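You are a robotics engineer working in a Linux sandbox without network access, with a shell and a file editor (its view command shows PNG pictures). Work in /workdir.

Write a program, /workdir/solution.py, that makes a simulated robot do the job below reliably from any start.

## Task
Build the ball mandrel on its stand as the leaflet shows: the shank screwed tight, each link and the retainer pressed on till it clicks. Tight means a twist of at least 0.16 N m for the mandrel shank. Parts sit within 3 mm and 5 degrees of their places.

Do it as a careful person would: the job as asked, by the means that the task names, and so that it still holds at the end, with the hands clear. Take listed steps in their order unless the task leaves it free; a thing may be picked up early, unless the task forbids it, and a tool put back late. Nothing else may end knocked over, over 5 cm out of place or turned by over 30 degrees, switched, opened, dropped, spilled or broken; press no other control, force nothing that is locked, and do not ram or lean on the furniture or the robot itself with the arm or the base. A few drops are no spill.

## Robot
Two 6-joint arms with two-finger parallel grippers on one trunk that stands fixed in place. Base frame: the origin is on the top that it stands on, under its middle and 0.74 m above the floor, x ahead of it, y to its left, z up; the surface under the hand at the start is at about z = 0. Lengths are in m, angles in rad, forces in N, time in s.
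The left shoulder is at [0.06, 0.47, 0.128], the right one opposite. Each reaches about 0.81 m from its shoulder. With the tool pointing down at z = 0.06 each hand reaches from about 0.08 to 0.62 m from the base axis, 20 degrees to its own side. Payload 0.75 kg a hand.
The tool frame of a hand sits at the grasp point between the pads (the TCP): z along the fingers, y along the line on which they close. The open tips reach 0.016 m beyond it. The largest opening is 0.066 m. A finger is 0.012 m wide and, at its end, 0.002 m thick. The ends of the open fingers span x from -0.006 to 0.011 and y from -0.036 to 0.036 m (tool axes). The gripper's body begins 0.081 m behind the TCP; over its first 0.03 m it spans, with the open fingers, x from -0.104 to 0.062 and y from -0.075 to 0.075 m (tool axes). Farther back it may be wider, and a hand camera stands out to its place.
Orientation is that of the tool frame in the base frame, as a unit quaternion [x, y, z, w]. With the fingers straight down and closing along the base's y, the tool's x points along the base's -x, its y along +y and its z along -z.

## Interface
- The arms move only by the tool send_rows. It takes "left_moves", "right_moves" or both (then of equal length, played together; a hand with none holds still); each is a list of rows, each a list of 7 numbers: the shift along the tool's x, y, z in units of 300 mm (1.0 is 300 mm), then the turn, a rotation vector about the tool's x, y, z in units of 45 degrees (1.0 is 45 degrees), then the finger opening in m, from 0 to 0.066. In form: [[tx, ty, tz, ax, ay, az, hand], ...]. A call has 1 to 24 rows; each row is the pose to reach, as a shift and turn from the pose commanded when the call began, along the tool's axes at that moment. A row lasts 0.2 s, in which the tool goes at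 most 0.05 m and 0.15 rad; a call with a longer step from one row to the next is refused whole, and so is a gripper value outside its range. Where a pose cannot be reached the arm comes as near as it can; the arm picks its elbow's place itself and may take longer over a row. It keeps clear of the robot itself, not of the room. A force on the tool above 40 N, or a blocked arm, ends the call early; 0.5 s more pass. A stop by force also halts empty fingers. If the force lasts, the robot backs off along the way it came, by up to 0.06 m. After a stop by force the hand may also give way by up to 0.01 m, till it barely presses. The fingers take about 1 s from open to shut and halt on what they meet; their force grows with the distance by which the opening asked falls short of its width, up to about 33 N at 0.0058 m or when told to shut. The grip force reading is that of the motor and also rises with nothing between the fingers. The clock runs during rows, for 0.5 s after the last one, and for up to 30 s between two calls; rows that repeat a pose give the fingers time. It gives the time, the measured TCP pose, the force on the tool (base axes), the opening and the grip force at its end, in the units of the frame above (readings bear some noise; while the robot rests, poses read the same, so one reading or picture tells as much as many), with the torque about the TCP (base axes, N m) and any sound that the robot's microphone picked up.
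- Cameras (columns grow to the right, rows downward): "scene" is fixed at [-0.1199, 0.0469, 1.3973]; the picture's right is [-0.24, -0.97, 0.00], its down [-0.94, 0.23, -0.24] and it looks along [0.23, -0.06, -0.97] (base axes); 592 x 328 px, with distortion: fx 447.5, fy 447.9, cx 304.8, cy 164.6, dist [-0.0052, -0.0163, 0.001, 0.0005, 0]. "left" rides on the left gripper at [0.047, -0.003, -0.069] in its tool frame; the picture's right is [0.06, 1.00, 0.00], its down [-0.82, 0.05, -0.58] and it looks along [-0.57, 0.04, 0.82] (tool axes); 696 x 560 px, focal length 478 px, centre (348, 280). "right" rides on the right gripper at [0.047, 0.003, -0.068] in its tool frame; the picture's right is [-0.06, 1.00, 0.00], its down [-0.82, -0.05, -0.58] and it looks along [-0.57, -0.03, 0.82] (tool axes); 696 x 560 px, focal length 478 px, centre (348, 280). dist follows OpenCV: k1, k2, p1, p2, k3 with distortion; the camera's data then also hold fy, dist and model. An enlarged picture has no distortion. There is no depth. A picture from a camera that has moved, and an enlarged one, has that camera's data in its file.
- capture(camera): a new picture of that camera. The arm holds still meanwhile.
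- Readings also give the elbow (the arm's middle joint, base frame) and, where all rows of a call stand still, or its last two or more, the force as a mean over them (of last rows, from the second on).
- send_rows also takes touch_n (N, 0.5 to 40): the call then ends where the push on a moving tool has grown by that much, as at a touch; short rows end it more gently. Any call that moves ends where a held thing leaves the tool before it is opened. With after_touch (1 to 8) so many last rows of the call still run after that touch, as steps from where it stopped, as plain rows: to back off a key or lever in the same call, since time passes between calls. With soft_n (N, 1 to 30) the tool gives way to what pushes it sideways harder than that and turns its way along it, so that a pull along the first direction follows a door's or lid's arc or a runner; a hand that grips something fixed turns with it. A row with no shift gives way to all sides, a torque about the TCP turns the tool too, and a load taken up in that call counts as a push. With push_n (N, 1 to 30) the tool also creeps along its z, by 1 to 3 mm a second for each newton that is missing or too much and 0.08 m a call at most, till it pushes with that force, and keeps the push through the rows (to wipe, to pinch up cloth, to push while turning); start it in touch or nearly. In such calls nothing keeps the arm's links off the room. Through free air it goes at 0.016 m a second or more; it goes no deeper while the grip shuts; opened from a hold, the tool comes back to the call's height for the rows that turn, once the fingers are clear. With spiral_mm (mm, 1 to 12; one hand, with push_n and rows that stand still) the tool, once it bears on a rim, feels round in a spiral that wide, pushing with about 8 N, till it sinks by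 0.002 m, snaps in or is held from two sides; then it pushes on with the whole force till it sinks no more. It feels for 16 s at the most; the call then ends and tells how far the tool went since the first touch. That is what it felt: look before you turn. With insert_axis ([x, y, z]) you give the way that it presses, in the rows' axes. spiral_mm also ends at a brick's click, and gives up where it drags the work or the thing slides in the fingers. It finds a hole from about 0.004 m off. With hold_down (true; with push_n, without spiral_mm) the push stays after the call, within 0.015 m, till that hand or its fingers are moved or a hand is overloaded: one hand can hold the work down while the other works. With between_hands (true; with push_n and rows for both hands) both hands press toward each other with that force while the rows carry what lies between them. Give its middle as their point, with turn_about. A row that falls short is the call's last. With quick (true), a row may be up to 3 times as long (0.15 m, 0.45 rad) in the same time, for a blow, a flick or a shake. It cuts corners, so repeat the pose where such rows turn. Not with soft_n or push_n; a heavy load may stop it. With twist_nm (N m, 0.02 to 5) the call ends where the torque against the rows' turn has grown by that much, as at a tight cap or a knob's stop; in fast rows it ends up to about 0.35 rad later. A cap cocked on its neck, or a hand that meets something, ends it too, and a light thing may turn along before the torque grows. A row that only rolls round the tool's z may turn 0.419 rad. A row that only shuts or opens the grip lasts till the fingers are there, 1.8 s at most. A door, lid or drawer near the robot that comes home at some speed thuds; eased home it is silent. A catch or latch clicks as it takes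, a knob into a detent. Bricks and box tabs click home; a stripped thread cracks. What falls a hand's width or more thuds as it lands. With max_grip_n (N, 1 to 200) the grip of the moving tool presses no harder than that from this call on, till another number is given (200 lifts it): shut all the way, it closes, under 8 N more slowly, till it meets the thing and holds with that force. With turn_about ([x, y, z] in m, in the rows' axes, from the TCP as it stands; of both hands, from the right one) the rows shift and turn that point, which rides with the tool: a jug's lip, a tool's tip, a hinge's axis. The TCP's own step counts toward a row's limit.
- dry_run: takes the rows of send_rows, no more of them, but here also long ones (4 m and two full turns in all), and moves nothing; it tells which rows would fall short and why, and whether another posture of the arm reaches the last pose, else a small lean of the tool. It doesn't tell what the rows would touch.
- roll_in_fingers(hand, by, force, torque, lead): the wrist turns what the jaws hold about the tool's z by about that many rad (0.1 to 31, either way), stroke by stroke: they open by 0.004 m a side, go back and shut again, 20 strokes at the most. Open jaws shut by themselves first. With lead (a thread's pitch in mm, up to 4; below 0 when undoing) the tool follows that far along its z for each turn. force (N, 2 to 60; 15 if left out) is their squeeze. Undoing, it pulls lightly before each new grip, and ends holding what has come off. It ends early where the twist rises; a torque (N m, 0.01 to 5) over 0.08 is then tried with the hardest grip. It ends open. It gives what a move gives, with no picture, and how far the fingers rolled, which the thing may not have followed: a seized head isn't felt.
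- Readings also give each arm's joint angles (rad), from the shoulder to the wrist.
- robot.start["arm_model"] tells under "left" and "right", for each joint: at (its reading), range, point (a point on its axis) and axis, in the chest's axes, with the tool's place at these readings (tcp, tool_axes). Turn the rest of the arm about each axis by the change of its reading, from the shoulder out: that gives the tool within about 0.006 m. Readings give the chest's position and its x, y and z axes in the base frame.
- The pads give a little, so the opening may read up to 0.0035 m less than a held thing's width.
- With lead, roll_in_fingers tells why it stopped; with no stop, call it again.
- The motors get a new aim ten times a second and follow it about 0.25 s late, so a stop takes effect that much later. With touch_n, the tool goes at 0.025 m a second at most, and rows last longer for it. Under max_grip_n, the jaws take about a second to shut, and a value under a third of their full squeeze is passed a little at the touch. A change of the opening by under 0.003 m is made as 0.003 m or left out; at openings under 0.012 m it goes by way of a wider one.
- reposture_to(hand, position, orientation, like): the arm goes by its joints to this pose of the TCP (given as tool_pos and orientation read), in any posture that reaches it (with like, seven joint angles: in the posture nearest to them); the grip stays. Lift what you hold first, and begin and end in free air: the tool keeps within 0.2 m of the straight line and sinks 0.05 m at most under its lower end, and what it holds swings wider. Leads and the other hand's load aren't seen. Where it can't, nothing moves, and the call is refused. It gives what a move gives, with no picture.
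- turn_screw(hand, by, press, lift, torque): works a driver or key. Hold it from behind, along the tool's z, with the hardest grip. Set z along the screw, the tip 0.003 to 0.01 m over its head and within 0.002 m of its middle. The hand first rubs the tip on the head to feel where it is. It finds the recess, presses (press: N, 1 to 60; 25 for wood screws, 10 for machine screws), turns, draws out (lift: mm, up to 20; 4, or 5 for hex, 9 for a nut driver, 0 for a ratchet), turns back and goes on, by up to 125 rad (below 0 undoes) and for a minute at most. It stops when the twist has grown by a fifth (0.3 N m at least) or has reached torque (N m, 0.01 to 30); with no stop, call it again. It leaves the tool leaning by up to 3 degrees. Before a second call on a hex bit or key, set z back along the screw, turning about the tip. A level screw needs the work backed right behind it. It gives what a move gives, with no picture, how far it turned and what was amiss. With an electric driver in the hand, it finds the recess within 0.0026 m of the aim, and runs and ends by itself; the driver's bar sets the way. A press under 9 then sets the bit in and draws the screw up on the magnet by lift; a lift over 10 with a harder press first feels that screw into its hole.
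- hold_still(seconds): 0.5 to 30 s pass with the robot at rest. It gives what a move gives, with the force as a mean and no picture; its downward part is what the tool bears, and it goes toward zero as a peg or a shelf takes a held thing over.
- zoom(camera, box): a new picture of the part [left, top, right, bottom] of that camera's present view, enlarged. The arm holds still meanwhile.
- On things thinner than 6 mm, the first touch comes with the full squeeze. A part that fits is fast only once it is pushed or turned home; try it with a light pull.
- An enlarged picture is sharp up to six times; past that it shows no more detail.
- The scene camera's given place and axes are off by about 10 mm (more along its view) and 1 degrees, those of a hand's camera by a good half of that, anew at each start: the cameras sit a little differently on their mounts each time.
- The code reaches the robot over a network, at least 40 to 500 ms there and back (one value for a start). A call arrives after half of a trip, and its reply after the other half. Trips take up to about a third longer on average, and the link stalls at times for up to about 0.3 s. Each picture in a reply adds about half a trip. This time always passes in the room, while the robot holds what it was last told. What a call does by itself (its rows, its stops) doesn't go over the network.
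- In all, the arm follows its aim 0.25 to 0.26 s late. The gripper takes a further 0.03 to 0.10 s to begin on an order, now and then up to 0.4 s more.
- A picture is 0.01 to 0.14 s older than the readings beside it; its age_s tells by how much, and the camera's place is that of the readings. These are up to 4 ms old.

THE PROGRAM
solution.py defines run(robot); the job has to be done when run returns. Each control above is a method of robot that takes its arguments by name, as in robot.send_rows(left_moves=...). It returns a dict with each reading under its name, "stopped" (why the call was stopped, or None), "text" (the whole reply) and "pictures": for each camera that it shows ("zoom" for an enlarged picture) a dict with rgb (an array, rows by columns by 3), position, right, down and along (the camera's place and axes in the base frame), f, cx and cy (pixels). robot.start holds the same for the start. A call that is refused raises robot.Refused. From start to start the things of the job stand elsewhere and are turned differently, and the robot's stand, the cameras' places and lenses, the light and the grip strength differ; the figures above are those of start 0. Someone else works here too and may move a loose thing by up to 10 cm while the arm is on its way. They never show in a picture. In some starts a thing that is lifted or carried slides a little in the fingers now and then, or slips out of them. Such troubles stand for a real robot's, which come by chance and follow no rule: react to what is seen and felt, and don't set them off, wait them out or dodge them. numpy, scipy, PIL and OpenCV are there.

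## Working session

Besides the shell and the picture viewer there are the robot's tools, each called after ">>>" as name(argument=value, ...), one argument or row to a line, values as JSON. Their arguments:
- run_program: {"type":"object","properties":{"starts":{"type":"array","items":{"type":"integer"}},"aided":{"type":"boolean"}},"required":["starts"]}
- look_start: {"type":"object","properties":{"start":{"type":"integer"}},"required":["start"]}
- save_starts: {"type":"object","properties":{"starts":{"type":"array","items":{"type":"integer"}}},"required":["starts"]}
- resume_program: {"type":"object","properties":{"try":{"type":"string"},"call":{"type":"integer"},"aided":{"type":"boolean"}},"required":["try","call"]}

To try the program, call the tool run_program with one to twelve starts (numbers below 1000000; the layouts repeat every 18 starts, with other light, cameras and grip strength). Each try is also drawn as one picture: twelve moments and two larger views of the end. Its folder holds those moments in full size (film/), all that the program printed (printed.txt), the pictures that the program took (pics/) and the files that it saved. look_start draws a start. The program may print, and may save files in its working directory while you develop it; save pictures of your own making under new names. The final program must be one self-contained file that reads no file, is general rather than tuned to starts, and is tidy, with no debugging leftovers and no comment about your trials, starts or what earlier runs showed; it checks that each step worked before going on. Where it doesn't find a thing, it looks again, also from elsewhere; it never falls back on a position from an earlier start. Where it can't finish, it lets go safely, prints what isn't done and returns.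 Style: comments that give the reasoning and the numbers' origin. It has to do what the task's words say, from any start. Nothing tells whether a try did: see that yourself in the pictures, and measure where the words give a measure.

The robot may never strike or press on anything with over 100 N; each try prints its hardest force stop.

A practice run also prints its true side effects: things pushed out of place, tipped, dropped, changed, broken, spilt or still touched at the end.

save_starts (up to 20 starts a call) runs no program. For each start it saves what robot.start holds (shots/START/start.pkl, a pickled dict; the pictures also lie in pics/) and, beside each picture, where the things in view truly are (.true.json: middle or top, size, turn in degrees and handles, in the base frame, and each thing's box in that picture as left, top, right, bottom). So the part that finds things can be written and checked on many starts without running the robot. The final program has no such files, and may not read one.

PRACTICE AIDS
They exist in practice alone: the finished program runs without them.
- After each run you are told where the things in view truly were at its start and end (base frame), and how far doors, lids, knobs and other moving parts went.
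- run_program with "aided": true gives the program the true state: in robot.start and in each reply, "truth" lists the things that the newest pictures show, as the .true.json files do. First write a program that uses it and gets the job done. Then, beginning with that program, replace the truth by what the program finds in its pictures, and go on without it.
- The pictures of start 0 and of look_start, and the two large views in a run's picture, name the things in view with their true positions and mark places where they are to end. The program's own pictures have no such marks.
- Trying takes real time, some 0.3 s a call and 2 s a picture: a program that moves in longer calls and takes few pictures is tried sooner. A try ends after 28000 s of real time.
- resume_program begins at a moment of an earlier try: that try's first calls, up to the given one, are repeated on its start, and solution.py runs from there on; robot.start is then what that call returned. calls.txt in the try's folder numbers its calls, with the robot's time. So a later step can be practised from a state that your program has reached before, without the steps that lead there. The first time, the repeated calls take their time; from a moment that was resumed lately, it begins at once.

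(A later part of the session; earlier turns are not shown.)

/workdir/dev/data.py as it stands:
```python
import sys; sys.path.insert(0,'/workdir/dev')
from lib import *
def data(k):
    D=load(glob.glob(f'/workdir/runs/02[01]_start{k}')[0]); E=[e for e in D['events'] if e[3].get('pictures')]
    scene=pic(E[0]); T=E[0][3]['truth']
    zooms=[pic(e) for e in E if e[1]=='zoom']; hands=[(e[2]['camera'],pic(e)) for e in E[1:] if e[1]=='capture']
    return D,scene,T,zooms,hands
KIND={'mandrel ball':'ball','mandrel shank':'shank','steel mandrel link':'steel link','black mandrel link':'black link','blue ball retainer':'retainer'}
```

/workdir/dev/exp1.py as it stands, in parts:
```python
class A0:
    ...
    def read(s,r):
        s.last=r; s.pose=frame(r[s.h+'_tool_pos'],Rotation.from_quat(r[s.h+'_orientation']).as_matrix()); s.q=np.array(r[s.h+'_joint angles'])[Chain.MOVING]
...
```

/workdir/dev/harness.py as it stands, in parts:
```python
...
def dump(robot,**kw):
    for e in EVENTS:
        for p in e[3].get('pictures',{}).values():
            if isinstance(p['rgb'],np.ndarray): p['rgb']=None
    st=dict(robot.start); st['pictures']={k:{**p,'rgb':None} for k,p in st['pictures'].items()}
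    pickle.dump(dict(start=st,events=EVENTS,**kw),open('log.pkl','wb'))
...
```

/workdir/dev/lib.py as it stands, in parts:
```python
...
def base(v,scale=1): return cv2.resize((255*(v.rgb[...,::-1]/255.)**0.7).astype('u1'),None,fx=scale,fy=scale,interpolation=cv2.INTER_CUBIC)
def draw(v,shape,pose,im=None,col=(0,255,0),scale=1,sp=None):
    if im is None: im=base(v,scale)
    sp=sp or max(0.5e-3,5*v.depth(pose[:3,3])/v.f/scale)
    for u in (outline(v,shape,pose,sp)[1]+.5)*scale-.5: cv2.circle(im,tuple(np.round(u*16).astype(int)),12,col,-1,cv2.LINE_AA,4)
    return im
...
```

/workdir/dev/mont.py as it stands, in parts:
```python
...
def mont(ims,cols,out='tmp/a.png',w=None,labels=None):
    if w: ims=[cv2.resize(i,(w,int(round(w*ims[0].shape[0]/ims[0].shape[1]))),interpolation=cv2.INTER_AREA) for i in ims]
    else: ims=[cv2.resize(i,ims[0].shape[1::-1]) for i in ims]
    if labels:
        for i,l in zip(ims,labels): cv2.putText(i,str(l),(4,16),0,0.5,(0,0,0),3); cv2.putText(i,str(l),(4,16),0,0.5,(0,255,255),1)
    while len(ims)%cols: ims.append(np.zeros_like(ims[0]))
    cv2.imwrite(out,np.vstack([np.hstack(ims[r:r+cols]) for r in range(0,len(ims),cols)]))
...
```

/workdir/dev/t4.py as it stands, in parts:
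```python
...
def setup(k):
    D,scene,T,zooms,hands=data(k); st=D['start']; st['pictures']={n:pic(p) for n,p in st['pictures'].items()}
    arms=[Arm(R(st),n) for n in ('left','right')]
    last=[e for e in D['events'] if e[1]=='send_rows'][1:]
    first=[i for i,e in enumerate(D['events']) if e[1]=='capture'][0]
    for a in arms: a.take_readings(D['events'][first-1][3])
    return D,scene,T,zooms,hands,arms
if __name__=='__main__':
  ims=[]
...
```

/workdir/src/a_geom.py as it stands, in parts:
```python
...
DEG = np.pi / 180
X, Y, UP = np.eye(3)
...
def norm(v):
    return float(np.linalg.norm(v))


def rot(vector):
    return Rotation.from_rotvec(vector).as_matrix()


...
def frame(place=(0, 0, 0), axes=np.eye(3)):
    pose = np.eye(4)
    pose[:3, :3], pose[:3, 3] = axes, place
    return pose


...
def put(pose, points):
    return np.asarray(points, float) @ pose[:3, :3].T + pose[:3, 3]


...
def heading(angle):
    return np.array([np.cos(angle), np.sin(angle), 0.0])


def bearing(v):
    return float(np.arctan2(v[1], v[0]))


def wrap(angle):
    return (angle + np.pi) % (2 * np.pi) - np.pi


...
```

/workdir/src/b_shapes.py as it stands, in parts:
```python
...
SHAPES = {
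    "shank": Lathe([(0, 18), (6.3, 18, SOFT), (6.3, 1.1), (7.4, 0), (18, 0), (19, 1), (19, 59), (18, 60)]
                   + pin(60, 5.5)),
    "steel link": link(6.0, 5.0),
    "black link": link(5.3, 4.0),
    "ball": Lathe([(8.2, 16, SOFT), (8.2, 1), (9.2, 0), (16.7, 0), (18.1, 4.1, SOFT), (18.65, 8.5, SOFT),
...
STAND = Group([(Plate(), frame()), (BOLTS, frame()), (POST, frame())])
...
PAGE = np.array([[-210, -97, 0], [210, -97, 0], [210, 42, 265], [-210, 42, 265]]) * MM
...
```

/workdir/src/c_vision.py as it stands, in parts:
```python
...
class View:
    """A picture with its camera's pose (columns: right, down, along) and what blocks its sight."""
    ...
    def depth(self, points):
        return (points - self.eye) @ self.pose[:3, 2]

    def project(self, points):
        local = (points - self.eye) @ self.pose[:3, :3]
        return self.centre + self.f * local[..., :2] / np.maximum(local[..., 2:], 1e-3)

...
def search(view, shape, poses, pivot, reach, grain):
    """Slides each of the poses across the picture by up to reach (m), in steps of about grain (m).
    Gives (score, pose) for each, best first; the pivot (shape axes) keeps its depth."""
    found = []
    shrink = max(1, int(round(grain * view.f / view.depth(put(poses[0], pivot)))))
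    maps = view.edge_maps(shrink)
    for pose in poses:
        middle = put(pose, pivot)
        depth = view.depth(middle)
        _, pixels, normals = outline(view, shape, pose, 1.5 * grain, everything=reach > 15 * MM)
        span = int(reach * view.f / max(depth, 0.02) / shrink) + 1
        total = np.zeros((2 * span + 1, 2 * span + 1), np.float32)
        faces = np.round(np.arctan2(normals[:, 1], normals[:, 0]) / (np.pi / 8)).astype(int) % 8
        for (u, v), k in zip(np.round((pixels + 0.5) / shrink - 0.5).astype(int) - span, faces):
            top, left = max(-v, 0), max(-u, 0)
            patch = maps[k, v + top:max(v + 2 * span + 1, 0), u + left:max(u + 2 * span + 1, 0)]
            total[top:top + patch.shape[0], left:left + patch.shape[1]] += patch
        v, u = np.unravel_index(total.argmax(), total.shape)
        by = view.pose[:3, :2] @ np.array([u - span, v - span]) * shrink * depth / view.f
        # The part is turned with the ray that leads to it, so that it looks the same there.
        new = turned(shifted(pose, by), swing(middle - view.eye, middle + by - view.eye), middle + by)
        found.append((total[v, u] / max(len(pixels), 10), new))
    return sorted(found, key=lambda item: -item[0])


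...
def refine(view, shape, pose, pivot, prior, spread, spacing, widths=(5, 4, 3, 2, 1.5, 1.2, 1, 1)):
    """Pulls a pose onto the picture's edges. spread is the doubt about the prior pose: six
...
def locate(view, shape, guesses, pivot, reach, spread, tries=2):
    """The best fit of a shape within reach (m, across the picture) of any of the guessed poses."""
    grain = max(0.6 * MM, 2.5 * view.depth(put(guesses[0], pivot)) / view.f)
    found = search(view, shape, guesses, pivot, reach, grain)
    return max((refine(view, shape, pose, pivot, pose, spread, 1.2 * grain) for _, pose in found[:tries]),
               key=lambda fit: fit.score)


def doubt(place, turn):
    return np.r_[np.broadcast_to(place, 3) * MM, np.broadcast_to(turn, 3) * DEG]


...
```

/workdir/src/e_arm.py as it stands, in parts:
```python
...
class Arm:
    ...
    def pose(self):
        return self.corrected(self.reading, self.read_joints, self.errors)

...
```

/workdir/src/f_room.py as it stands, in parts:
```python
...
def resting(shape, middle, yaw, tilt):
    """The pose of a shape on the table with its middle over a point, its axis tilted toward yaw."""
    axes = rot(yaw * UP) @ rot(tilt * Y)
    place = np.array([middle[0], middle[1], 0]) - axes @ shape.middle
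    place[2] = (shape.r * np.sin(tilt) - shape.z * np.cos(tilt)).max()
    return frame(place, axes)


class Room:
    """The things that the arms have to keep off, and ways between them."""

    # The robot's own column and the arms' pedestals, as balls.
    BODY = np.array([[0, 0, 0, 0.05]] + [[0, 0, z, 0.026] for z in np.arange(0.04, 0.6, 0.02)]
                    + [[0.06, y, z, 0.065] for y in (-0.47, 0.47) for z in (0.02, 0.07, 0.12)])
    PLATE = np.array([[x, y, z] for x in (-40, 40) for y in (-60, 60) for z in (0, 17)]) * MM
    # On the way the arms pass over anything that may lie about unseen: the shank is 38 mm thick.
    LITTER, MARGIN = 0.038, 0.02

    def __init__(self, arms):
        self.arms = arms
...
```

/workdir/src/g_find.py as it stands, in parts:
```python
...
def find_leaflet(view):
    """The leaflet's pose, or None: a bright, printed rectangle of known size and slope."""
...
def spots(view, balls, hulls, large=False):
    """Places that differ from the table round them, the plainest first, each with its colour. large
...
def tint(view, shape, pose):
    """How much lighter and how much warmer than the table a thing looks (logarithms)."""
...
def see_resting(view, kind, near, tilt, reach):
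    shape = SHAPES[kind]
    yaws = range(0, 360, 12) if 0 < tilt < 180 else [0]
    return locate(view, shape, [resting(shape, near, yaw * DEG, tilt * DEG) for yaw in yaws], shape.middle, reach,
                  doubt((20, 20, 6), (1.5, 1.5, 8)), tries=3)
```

```bash
cd /workdir; cat > dev/t5.py <<'E'
exec(open('/workdir/dev/t4.py').read().split("if __name__")[0])
rows=[]; ims=[]
for k in range(18,36):
    if k==25: continue
    D,scene,T,zooms,hands,arms=setup(k); P=[t for t in T if 'leaflet' not in t['name']]
    v=View(scene); m,L=find_leaflet(v)
    balls=np.vstack([Room.BODY]+[a.balls(a.joints) for a in arms])+[0,0,0,.015]
    S=spots(v,balls,[put(L,PAGE*[1.05,1.1,1.05])],True)
    f=locate(v,STAND,[frame(S[0][0]*[1,1,0],rot(y*DEG*UP)) for y in range(0,180,10)],0.02*UP,0.03,doubt((20,20,2),(.5,.5,8)))
    print(k,[(s[0][:2].round(2).tolist(),round(float(s[2]),2)) for s in S[:3]],round(f.score,2))
    Q=spots(v,balls,[put(L,PAGE*[1.05,1.1,1.05]),put(f.pose,Room.PLATE*1.05),put(f.pose,Room.PLATE*[.3,.2,3.4])])
    for t,z in zip(P,zooms):
        if t['name'] not in KIND: continue
        v=View(z); near=min((q[0] for q in Q),key=lambda q:norm(q-t['centre'])); t0=time.time(); r={}
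        for kind in SHAPES:
            for tilt in RESTS[kind]:
                f=see_resting(v,kind,near,tilt,.03 if kind=='shank' else .016); r[kind,tilt]=f
        own=r[KIND[t['name']],RESTS[KIND[t['name']]][0]]
        dy=wrap(bearing(own.pose[:3,2])-t['yaw']*DEG)/DEG if t['tilt']>50 else 0
        if abs(dy)>10 or own.score<.55 : ims.append(draw(v,SHAPES[KIND[t['name']]],own.pose)); print('  bad',t['name'],dy,own.score)
        rows.append((k,KIND[t['name']],{q:(f.score,*tint(v,SHAPES[q[0]],f.pose),norm(f.pivot[:2]-t['centre'][:2])) for q,f in r.items()},dy,time.time()-t0))
pickle.dump(rows,open('tmp/t5.pkl','wb'))
for kind in SHAPES:
    R=[r for r in rows if r[1]==kind and r[0]!=25]; own=np.array([r[2][kind,RESTS[kind][0]] for r in R])
    print(kind,'score',np.sort(own[:,0]).round(2)[:20],'\n light',np.sort(own[:,1]).round(2)[[0,1,2,-3,-2,-1]],'warm',np.sort(own[:,2]).round(2)[[0,1,2,-3,-2,-1]],'dist',np.sort(own[:,3]).round(3)[-3:],'yaw',np.sort(abs(np.array([r[3] for r in R]))).round()[-3:],np.mean([r[4] for r in R]))
    print('  others',{q[0][:3]+str(q[1]):float(round(max(r[2][q][0]-r[2][kind,RESTS[kind][0]][0] for r in R),2)) for q in R[0][2]})
if ims: mont(ims,3,w=592)
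E
python3 dev/t5.py
```

```text
18 [([0.25, 0.06], 0.21), ([0.16, 0.36], 0.1), ([0.75, -0.6], 0.08)] 0.37
  bad mandrel shank 54.348745924191206 0.5945945978164673
  bad steel mandrel link 102.98200903563746 0.43225836753845215
19 [([0.27, -0.05], 0.21), ([0.12, -0.04], 0.19), ([0.58, 0.6], 0.15)] 0.43
  bad mandrel ball 0 0.20000731945037842
  bad steel mandrel link 1.2440158272696742 0.48215436935424805
20 [([0.3, -0.06], 0.34), ([0.32, -0.22], 0.27), ([0.38, 0.08], 0.12)] 0.67
21 [([0.3, -0.1], 0.28), ([-0.08, -0.25], 0.22), ([0.36, 0.07], 0.2)] 0.62
22 [([0.12, 0.05], 0.29), ([0.21, 0.26], 0.2), ([0.49, -0.16], 0.19)] 0.5
  bad steel mandrel link 85.61339008279445 0.37401333451271057
23 [([0.27, 0.01], 0.29), ([0.2, 0.39], 0.19), ([-0.1, 0.2], 0.14)] 0.56
  bad steel mandrel link 99.49407331871511 0.340689480304718
24 [([0.28, -0.07], 0.29), ([0.59, 0.6], 0.14), ([0.75, 0.6], 0.14)] 0.58
  bad black mandrel link 96.62184837339659 0.48957258462905884
26 [([0.29, -0.07], 0.24), ([0.14, -0.09], 0.2), ([-0.08, -0.27], 0.14)] 0.57
  bad mandrel ball 0 0.0
27 [([-0.13, -0.19], 0.21), ([0.25, 0.1], 0.19), ([0.75, -0.56], 0.18)] 0.18
  bad black mandrel link 87.33458742277512 0.3859572112560272
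28 [([0.17, -0.09], 0.26), ([0.34, 0.25], 0.2), ([-0.19, -0.07], 0.14)] 0.63
  bad mandrel ball 0 0.0
29 [([0.27, -0.08], 0.29), ([-0.1, 0.24], 0.19), ([0.22, 0.24], 0.19)] 0.62
  bad steel mandrel link 75.70158302325179 0.2938573956489563
30 [([0.28, 0.0], 0.29), ([0.26, 0.23], 0.11), ([0.41, 0.24], 0.11)] 0.5
31 [([0.22, -0.03], 0.3), ([0.12, -0.13], 0.2), ([-0.15, -0.22], 0.17)] 0.57
  bad steel mandrel link -96.36176460733695 0.37634700536727905
  bad black mandrel link -43.4431341570681 0.7966229319572449
32 [([0.42, -0.01], 0.32), ([0.54, -0.08], 0.2), ([0.51, -0.31], 0.14)] 0.63
33 [([0.22, -0.05], 0.31), ([0.57, 0.6], 0.28), ([0.24, 0.6], 0.27)] 0.55
  bad mandrel ball 0 0.0
  bad mandrel shank 179.19899517779353 0.7287274599075317
  bad steel mandrel link 95.18840026693853 0.3461376428604126
34 [([0.28, 0.02], 0.3), ([0.4, 0.09], 0.22), ([0.35, 0.35], 0.14)] 0.58
  bad steel mandrel link -93.84702367234593 0.43283435702323914
35 [([0.24, -0.04], 0.3), ([0.23, 0.6], 0.22), ([0.32, 0.16], 0.2)] 0.59
shank score [0.59 0.62 0.64 0.66 0.66 0.67 0.69 0.72 0.72 0.72 0.73 0.75 0.76 0.77 0.77 0.78 0.81] 
 light [-0.67 -0.06 -0.04  0.24  0.25  0.27] warm [-0.05  0.52  0.53  0.69  0.74  0.74] dist [0.02  0.021 0.175] yaw [  1.  54. 179.] 0.6623390422147863
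  others {'sha90': 0.0, 'sha0': -0.35, 'ste103': -0.09, 'ste0': -0.36, 'bla103': -0.08, 'bla0': -0.32, 'bal0': -0.3, 'bal90': 0.18, 'ret0': -0.16, 'ret90': 0.09, 'ret180': -0.32}
steel link score [0.29 0.34 0.35 0.37 0.38 0.43 0.43 0.48 0.69 0.71 0.74 0.75 0.75 0.75 0.8  0.83 0.83] 
 light [-0.17 -0.11 -0.1   0.23  0.25  0.36] warm [-0.02 -0.02 -0.01  0.03  0.03  0.05] dist [0.035 0.036 0.046] yaw [ 96.  99. 103.] 0.6742047983057359
  others {'sha90': -0.11, 'sha0': -0.0, 'ste103': 0.0, 'ste0': 0.09, 'bla103': 0.02, 'bla0': 0.08, 'bal0': 0.05, 'bal90': 0.17, 'ret0': 0.13, 'ret90': 0.26, 'ret180': 0.09}
black link score [0.39 0.49 0.58 0.64 0.72 0.73 0.73 0.75 0.77 0.78 0.78 0.79 0.8  0.8  0.81 0.82 0.82] 
 light [-0.88 -0.85 -0.75 -0.42 -0.4  -0.38] warm [-0.06 -0.04 -0.04 -0.    0.01  0.08] dist [0.02  0.021 0.034] yaw [43. 87. 97.] 0.6677153250750374
  others {'sha90': -0.0, 'sha0': -0.17, 'ste103': 0.08, 'ste0': -0.11, 'bla103': 0.0, 'bla0': -0.15, 'bal0': -0.17, 'bal90': 0.34, 'ret0': -0.03, 'ret90': 0.24, 'ret180': -0.06}
ball score [0.   0.   0.   0.2  0.85 0.85 0.86 0.86 0.87 0.87 0.87 0.87 0.89 0.89 0.89 0.9  0.9  0.9  0.9  0.9 ] 
 light [-0.08  0.    0.    0.49  0.49  0.49] warm [-0.    0.    0.    0.81  0.82  0.83] dist [0.098 0.139 0.184] yaw [0 0 0] 0.6448863300622678
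  others {'sha90': 0.45, 'sha0': 0.09, 'ste103': 0.5, 'ste0': 0.01, 'bla103': 0.36, 'bla0': 0.04, 'bal0': 0.0, 'bal90': 0.68, 'ret0': 0.11, 'ret90': 0.68, 'ret180': 0.03}
retainer score [0.68 0.76 0.89 0.93 0.95 0.95 0.95 0.96 0.98 0.98 0.99 0.99 0.99 0.99 1.   1.   1.  ] 
 light [-0.07 -0.05 -0.04  0.08  0.09  0.14] warm [-1.04 -0.97 -0.9  -0.71 -0.7  -0.7 ] dist [0.02  0.022 0.033] yaw [0 0 0] 0.6678953451268813
  others {'sha90': -0.54, 'sha0': -0.46, 'ste103': -0.43, 'ste0': -0.3, 'bla103': -0.44, 'bla0': -0.29, 'bal0': -0.44, 'bal90': -0.3, 'ret0': 0.0, 'ret90': -0.19, 'ret180': -0.23}
```

View /workdir/tmp/a.png

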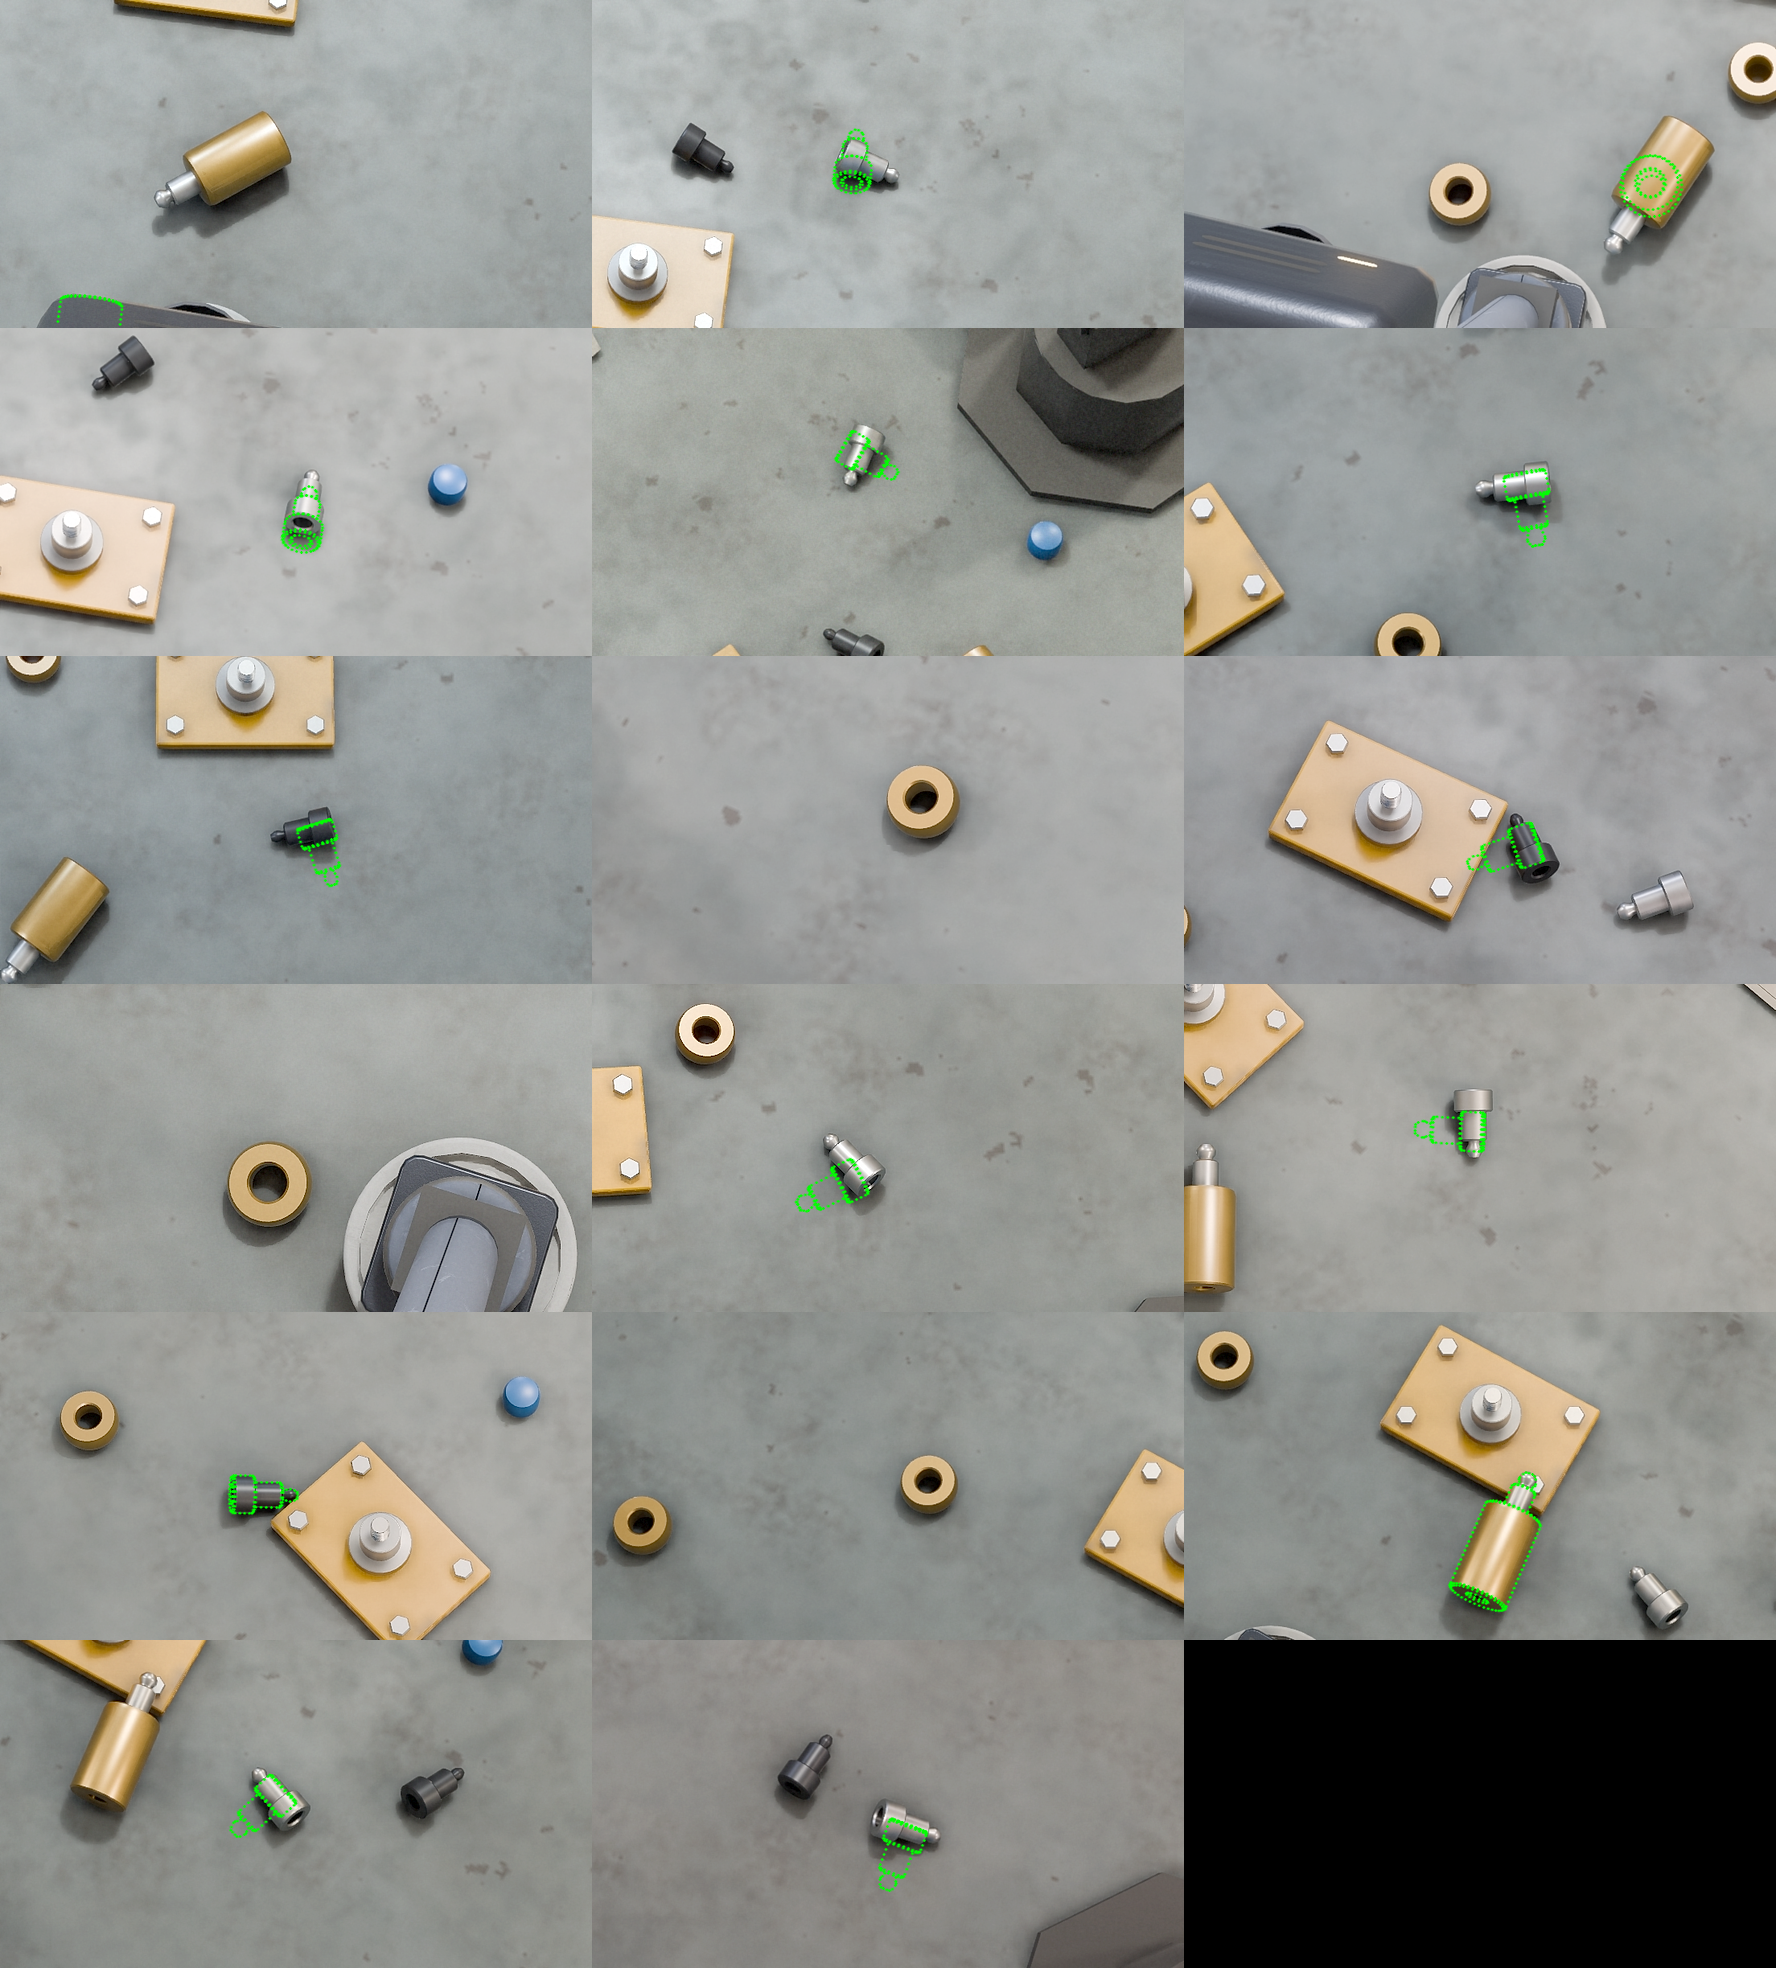

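```bash
cd /workdir; cat > dev/t6.py <<'E'
exec(open('/workdir/dev/t4.py').read().split("if __name__")[0])
ims=[]
for k,name in ((23,'steel link'),(24,'black link'),(34,'steel link'),(26,None),(28,None),(33,None)):
    D,scene,T,zooms,hands,arms=setup(k); P=[t for t in T if 'leaflet' not in t['name']]
    v=View(scene); m,L=find_leaflet(v)
    balls=np.vstack([Room.BODY]+[a.balls(a.joints) for a in arms])+[0,0,0,.015]
    S=spots(v,balls,[put(L,PAGE*[1.05,1.1,1.05])],True)
    f=locate(v,STAND,[frame(S[0][0]*[1,1,0],rot(y*DEG*UP)) for y in range(0,180,10)],0.02*UP,0.03,doubt((20,20,2),(.5,.5,8)))
    Q=spots(v,balls,[put(L,PAGE*[1.05,1.1,1.05]),put(f.pose,Room.PLATE*1.05),put(f.pose,Room.PLATE*[.3,.2,3.4])])
    if name is None:
        im=base(v)
        for i,q in enumerate(Q): cv2.putText(im,str(i),v.project(q[0]).astype(int),0,.4,(0,0,255),1)
        for b in balls: cv2.circle(im,v.project(b[:3]).astype(int),int(v.f*b[3]/v.depth(b[:3])),(0,255,0),1)
        ims.append(im)
    for t,z in zip(P,zooms):
        if KIND.get(t['name'],0)!=name: continue
        v=View(z); near=min((q[0] for q in Q),key=lambda q:norm(q-t['centre'])); sh=SHAPES[name]
        c=search(v,sh,[resting(sh,near,y*DEG,103*DEG) for y in range(0,360,12)],sh.middle,.016,2.5*v.depth(near)/v.f)
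        print([(round(float(s),2),round(bearing(p[:3,2])/DEG)) for s,p in c[:6]],t['yaw'],v.depth(near)/v.f)
        im=draw(v,sh,c[0][1]); cv2.circle(im,v.project(near).astype(int),5,(0,0,255),-1); ims.append(im)
mont(ims,3,w=592)
E
python3 dev/t6.py
```

```text
[(0.18, 144), (0.17, 156), (0.15, 180), (0.15, 168), (0.14, 132), (0.13, 60)] 59.0 0.0005670090561791936
[(0.25, -168), (0.22, 180), (0.22, -156), (0.18, 108), (0.18, 0), (0.16, 96)] 101.0 0.0006579544450592263
[(0.22, 180), (0.19, -168), (0.17, 168), (0.16, 12), (0.15, -96), (0.15, 24)] -88.0 0.0006154956366808171
```

View /workdir/tmp/a.png

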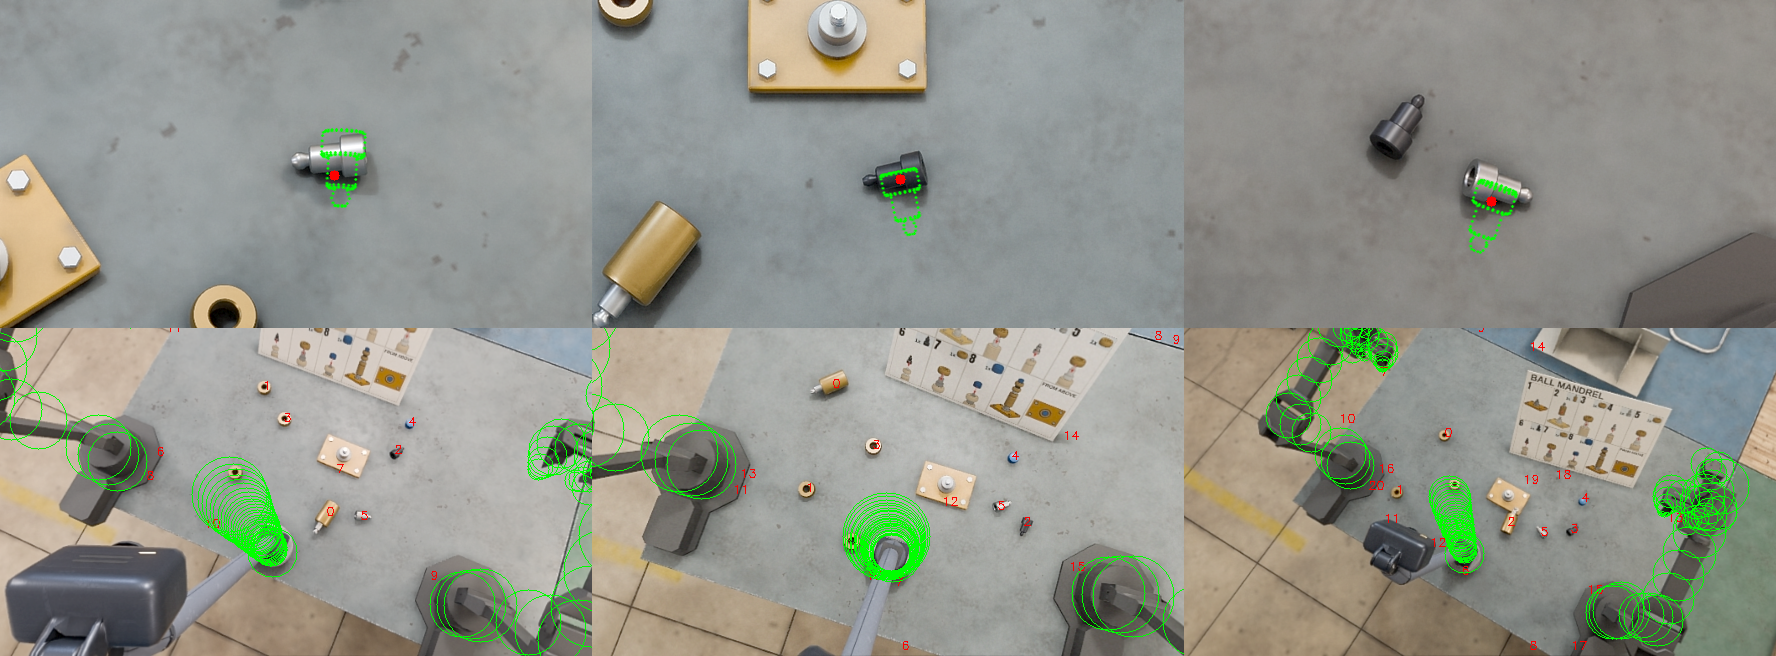

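```bash
cd /workdir; cat > dev/t6.py <<'E'
exec(open('/workdir/dev/t4.py').read().split("if __name__")[0])
ims=[]
for k,name in ((23,'steel link'),(24,'black link'),(34,'steel link')):
    D,scene,T,zooms,hands,arms=setup(k); P=[t for t in T if 'leaflet' not in t['name']]
    for t,z in zip(P,zooms):
        if KIND.get(t['name'],0)!=name: continue
        v=View(z); near=t['centre']; sh=SHAPES[name]
        c=search(v,sh,[resting(sh,near,t['yaw']*DEG,103*DEG)],sh.middle,.04,2.5*v.depth(near)/v.f)
        print(c[0][0],(put(c[0][1],sh.middle)-near)*1e3)
        f=refine(v,sh,c[0][1],sh.middle,c[0][1],doubt((20,20,6),(1.5,1.5,8)),.0015); print(f.score)
        im=draw(v,sh,c[0][1],scale=3); u=(v.project(f.pivot)*3).astype(int); ims.append(im[u[1]-200:u[1]+200,u[0]-200:u[0]+200])
mont(ims,3)
E
python3 dev/t6.py
```

```text
0.13487361 [-9.5436 -0.6978 -2.1726]
0.5514819622039795
0.19670439 [ 0.0511 17.1486 -0.0008]
0.6779072880744934
0.16647863 [ 1.3537 14.8147  1.0506]
0.6722407341003418
```

View /workdir/tmp/a.png

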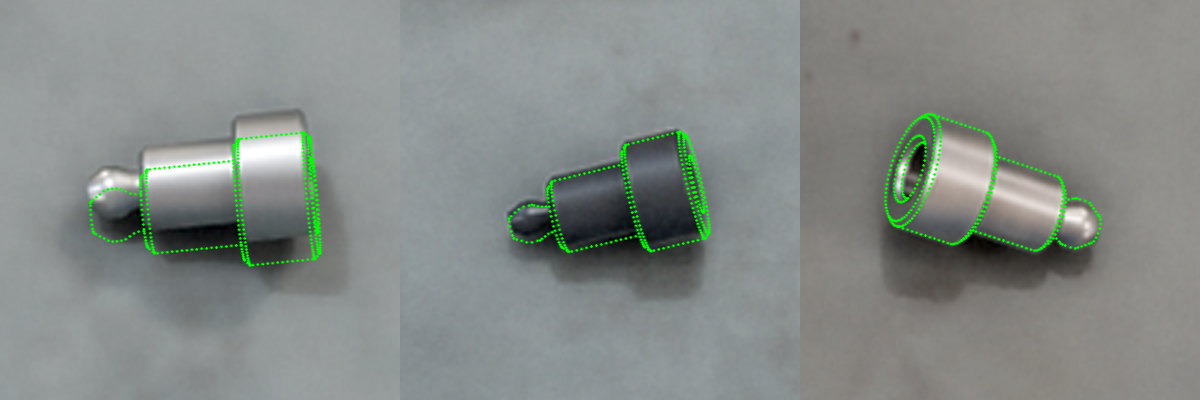

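```bash
cd /workdir; python3 - <<'E'
s=open('src/c_vision.py').read()
s=s.replace('''        for (u, v), k in zip(np.round((pixels + 0.5) / shrink - 0.5).astype(int) - span, faces):
''','''        # The two rims of a chamfer fall on the same cells, and count once.
        _, once = np.unique(np.c_[pixels // (2 * shrink), faces // 2], axis=0, return_index=True)
        for (u, v), k in zip(np.round((pixels[once] + 0.5) / shrink - 0.5).astype(int) - span, faces[once]):
''').replace("total[v, u] / max(len(pixels), 10)","total[v, u] / max(len(once), 10)")
open('src/c_vision.py','w').write(s)
s=open('src/g_find.py').read()
s=s.replace("yaws = range(0, 360, 12)","yaws = range(0, 360, 15)").replace("tries=3)","tries=12)")
open('src/g_find.py','w').write(s)
E
cat > dev/t7.py <<'E'
exec(open('/workdir/dev/data.py').read())
ims=[]
for k in (20,22,25,26,31,35):
    D,scene,T,zooms,hands=data(k); v=View(scene); im=base(v)
    for lean,col in ((0,(0,255,0)),(10,(0,255,255)),(20,(0,0,255)),(30,(255,0,0))):
        for z in np.arange(0,1.0,.1):
            p=np.array([-z*np.tan(lean*DEG),0,z])
            if v.depth(p)>.05: cv2.circle(im,v.project(p).astype(int),2,col,-1)
    print(k,v.eye); ims.append(im)
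mont(ims,3)
E
python3 dev/t7.py; cp tmp/a.png tmp/b.png
```

```text
20 [-0.2371  0.5204  0.6706]
22 [ 0.5225 -0.1499  1.4258]
25 [ 0.2445 -0.6778  0.7279]
26 [-0.0645 -0.1131  0.9783]
31 [-0.0469 -0.3196  1.35  ]
35 [-0.1002 -0.1619  1.063 ]
```

View /workdir/tmp/b.png

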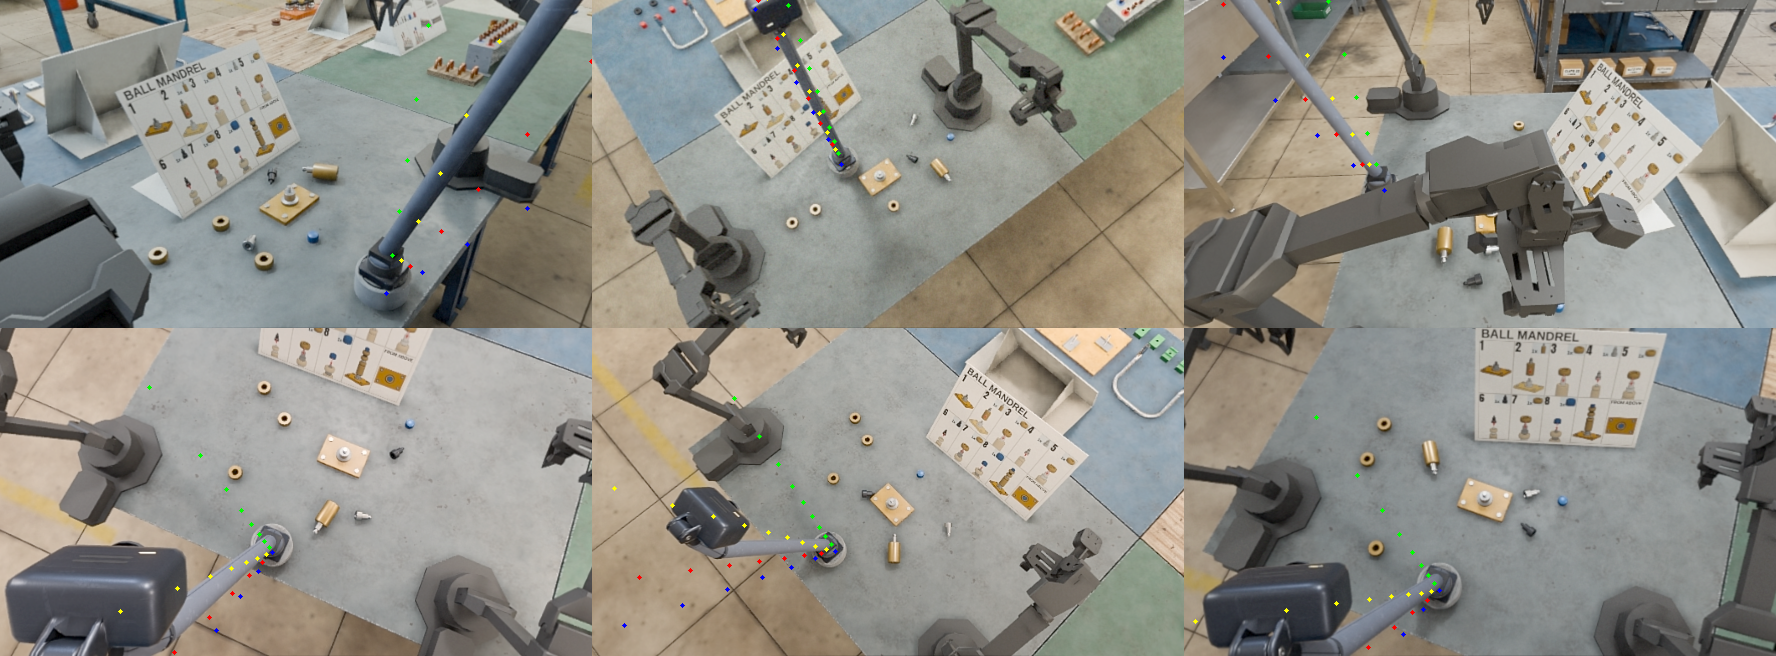

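```bash
cd /workdir; python3 - <<'E'
s=open('src/f_room.py').read()
a=s.index("    # The robot's own column"); b=s.index("    PLATE =")
s=s[:a]+'''    # The robot's own mast, which leans back by 15 degrees, and the arms' pedestals, as balls.
    BODY = np.array([[0, 0, 0.015, 0.05], [0, 0, 0.065, 0.038], [-0.13, 0, 0.8, 0.07]]
                    + [[-0.27 * (z - 0.07), 0, z, 0.022] for z in np.arange(0.1, 0.8, 0.02)]
                    + [[0.06, y, z, 0.065] for y in (-0.47, 0.47) for z in (0.02, 0.07, 0.12)]
                    + [[*([0.06, y, 0] + 0.075 * heading(k * np.pi / 6)), 0.03] for y in (-0.47, 0.47)
                       for k in range(12)])
'''+s[b:]
open('src/f_room.py','w').write(s)
E
python3 dev/t5.py | grep -v '^[0-9]'
```

```text
  bad mandrel shank -36.76970269863697 0.7112433910369873
  bad blue ball retainer 0 0.18852810561656952
  bad mandrel ball 0 0.20000731945037842
  bad steel mandrel link 0.32641398528817733 0.5433129668235779
  bad mandrel shank 179.88666958812794 0.6563217043876648
  bad mandrel ball 0 0.0
  bad mandrel ball 0 0.0
  bad mandrel ball 0 0.0
  bad black mandrel link -48.581472825454746 0.5261399745941162
  bad mandrel shank 179.196819996068 0.7366279363632202
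shank score [0.63 0.66 0.66 0.66 0.66 0.66 0.69 0.71 0.72 0.73 0.74 0.75 0.76 0.77 0.77 0.78 0.81] 
 light [-0.06 -0.04 -0.03  0.25  0.27  0.3 ] warm [0.52 0.53 0.54 0.69 0.74 0.74] dist [0.021 0.025 0.11 ] yaw [ 37. 179. 180.] 1.4843139227698832
  others {'sha90': 0.0, 'sha0': -0.36, 'ste103': -0.13, 'ste0': -0.31, 'bla103': -0.14, 'bla0': -0.34, 'bal0': -0.36, 'bal90': 0.17, 'ret0': -0.29, 'ret90': 0.05, 'ret180': -0.33}
steel link score [0.54 0.57 0.66 0.7  0.7  0.72 0.74 0.74 0.74 0.75 0.75 0.75 0.76 0.77 0.8  0.83 0.83] 
 light [-0.07  0.01  0.06  0.29  0.29  0.36] warm [-0.02 -0.01 -0.01  0.04  0.04  0.05] dist [0.02  0.023 0.036] yaw [1. 1. 3.] 1.519517505870146
  others {'sha90': -0.32, 'sha0': -0.31, 'ste103': 0.0, 'ste0': -0.21, 'bla103': 0.13, 'bla0': -0.21, 'bal0': -0.34, 'bal90': -0.07, 'ret0': -0.03, 'ret90': 0.08, 'ret180': -0.15}
black link score [0.53 0.58 0.64 0.67 0.71 0.73 0.74 0.75 0.78 0.78 0.78 0.78 0.8  0.8  0.82 0.82 0.82] 
 light [-0.88 -0.85 -0.75 -0.53 -0.46 -0.4 ] warm [-0.08 -0.06 -0.04  0.01  0.01  0.07] dist [0.019 0.02  0.034] yaw [ 1.  1. 49.] 1.5226682634914623
  others {'sha90': -0.25, 'sha0': -0.24, 'ste103': 0.26, 'ste0': -0.12, 'bla103': 0.0, 'bla0': -0.18, 'bal0': -0.24, 'bal90': -0.09, 'ret0': -0.15, 'ret90': 0.14, 'ret180': -0.19}
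ball score [0.   0.   0.   0.2  0.85 0.86 0.86 0.87 0.87 0.87 0.87 0.88 0.89 0.9  0.9  0.9  0.9  0.9  0.9  0.9 ] 
 light [0.   0.   0.   0.49 0.49 0.49] warm [0.   0.   0.   0.78 0.81 0.83] dist [0.196 0.22  0.344] yaw [0 0 0] 1.4311515303219067
  others {'sha90': 0.82, 'sha0': 0.01, 'ste103': 0.21, 'ste0': 0.0, 'bla103': 0.16, 'bla0': 0.0, 'bal0': 0.0, 'bal90': 0.56, 'ret0': 0.12, 'ret90': 0.33, 'ret180': 0.03}
retainer score [0.19 0.68 0.76 0.91 0.95 0.95 0.95 0.96 0.98 0.98 0.99 0.99 0.99 1.   1.   1.   1.  ] 
 light [-0.42 -0.07 -0.05  0.08  0.09  0.14] warm [-1.04 -0.97 -0.87 -0.7  -0.7   0.06] dist [0.02  0.022 0.042] yaw [0 0 0] 1.51154125438017
  others {'sha90': 0.13, 'sha0': 0.03, 'ste103': -0.02, 'ste0': -0.08, 'bla103': -0.03, 'bla0': -0.08, 'bal0': -0.11, 'bal90': 0.48, 'ret0': 0.0, 'ret90': 0.35, 'ret180': 0.02}
```

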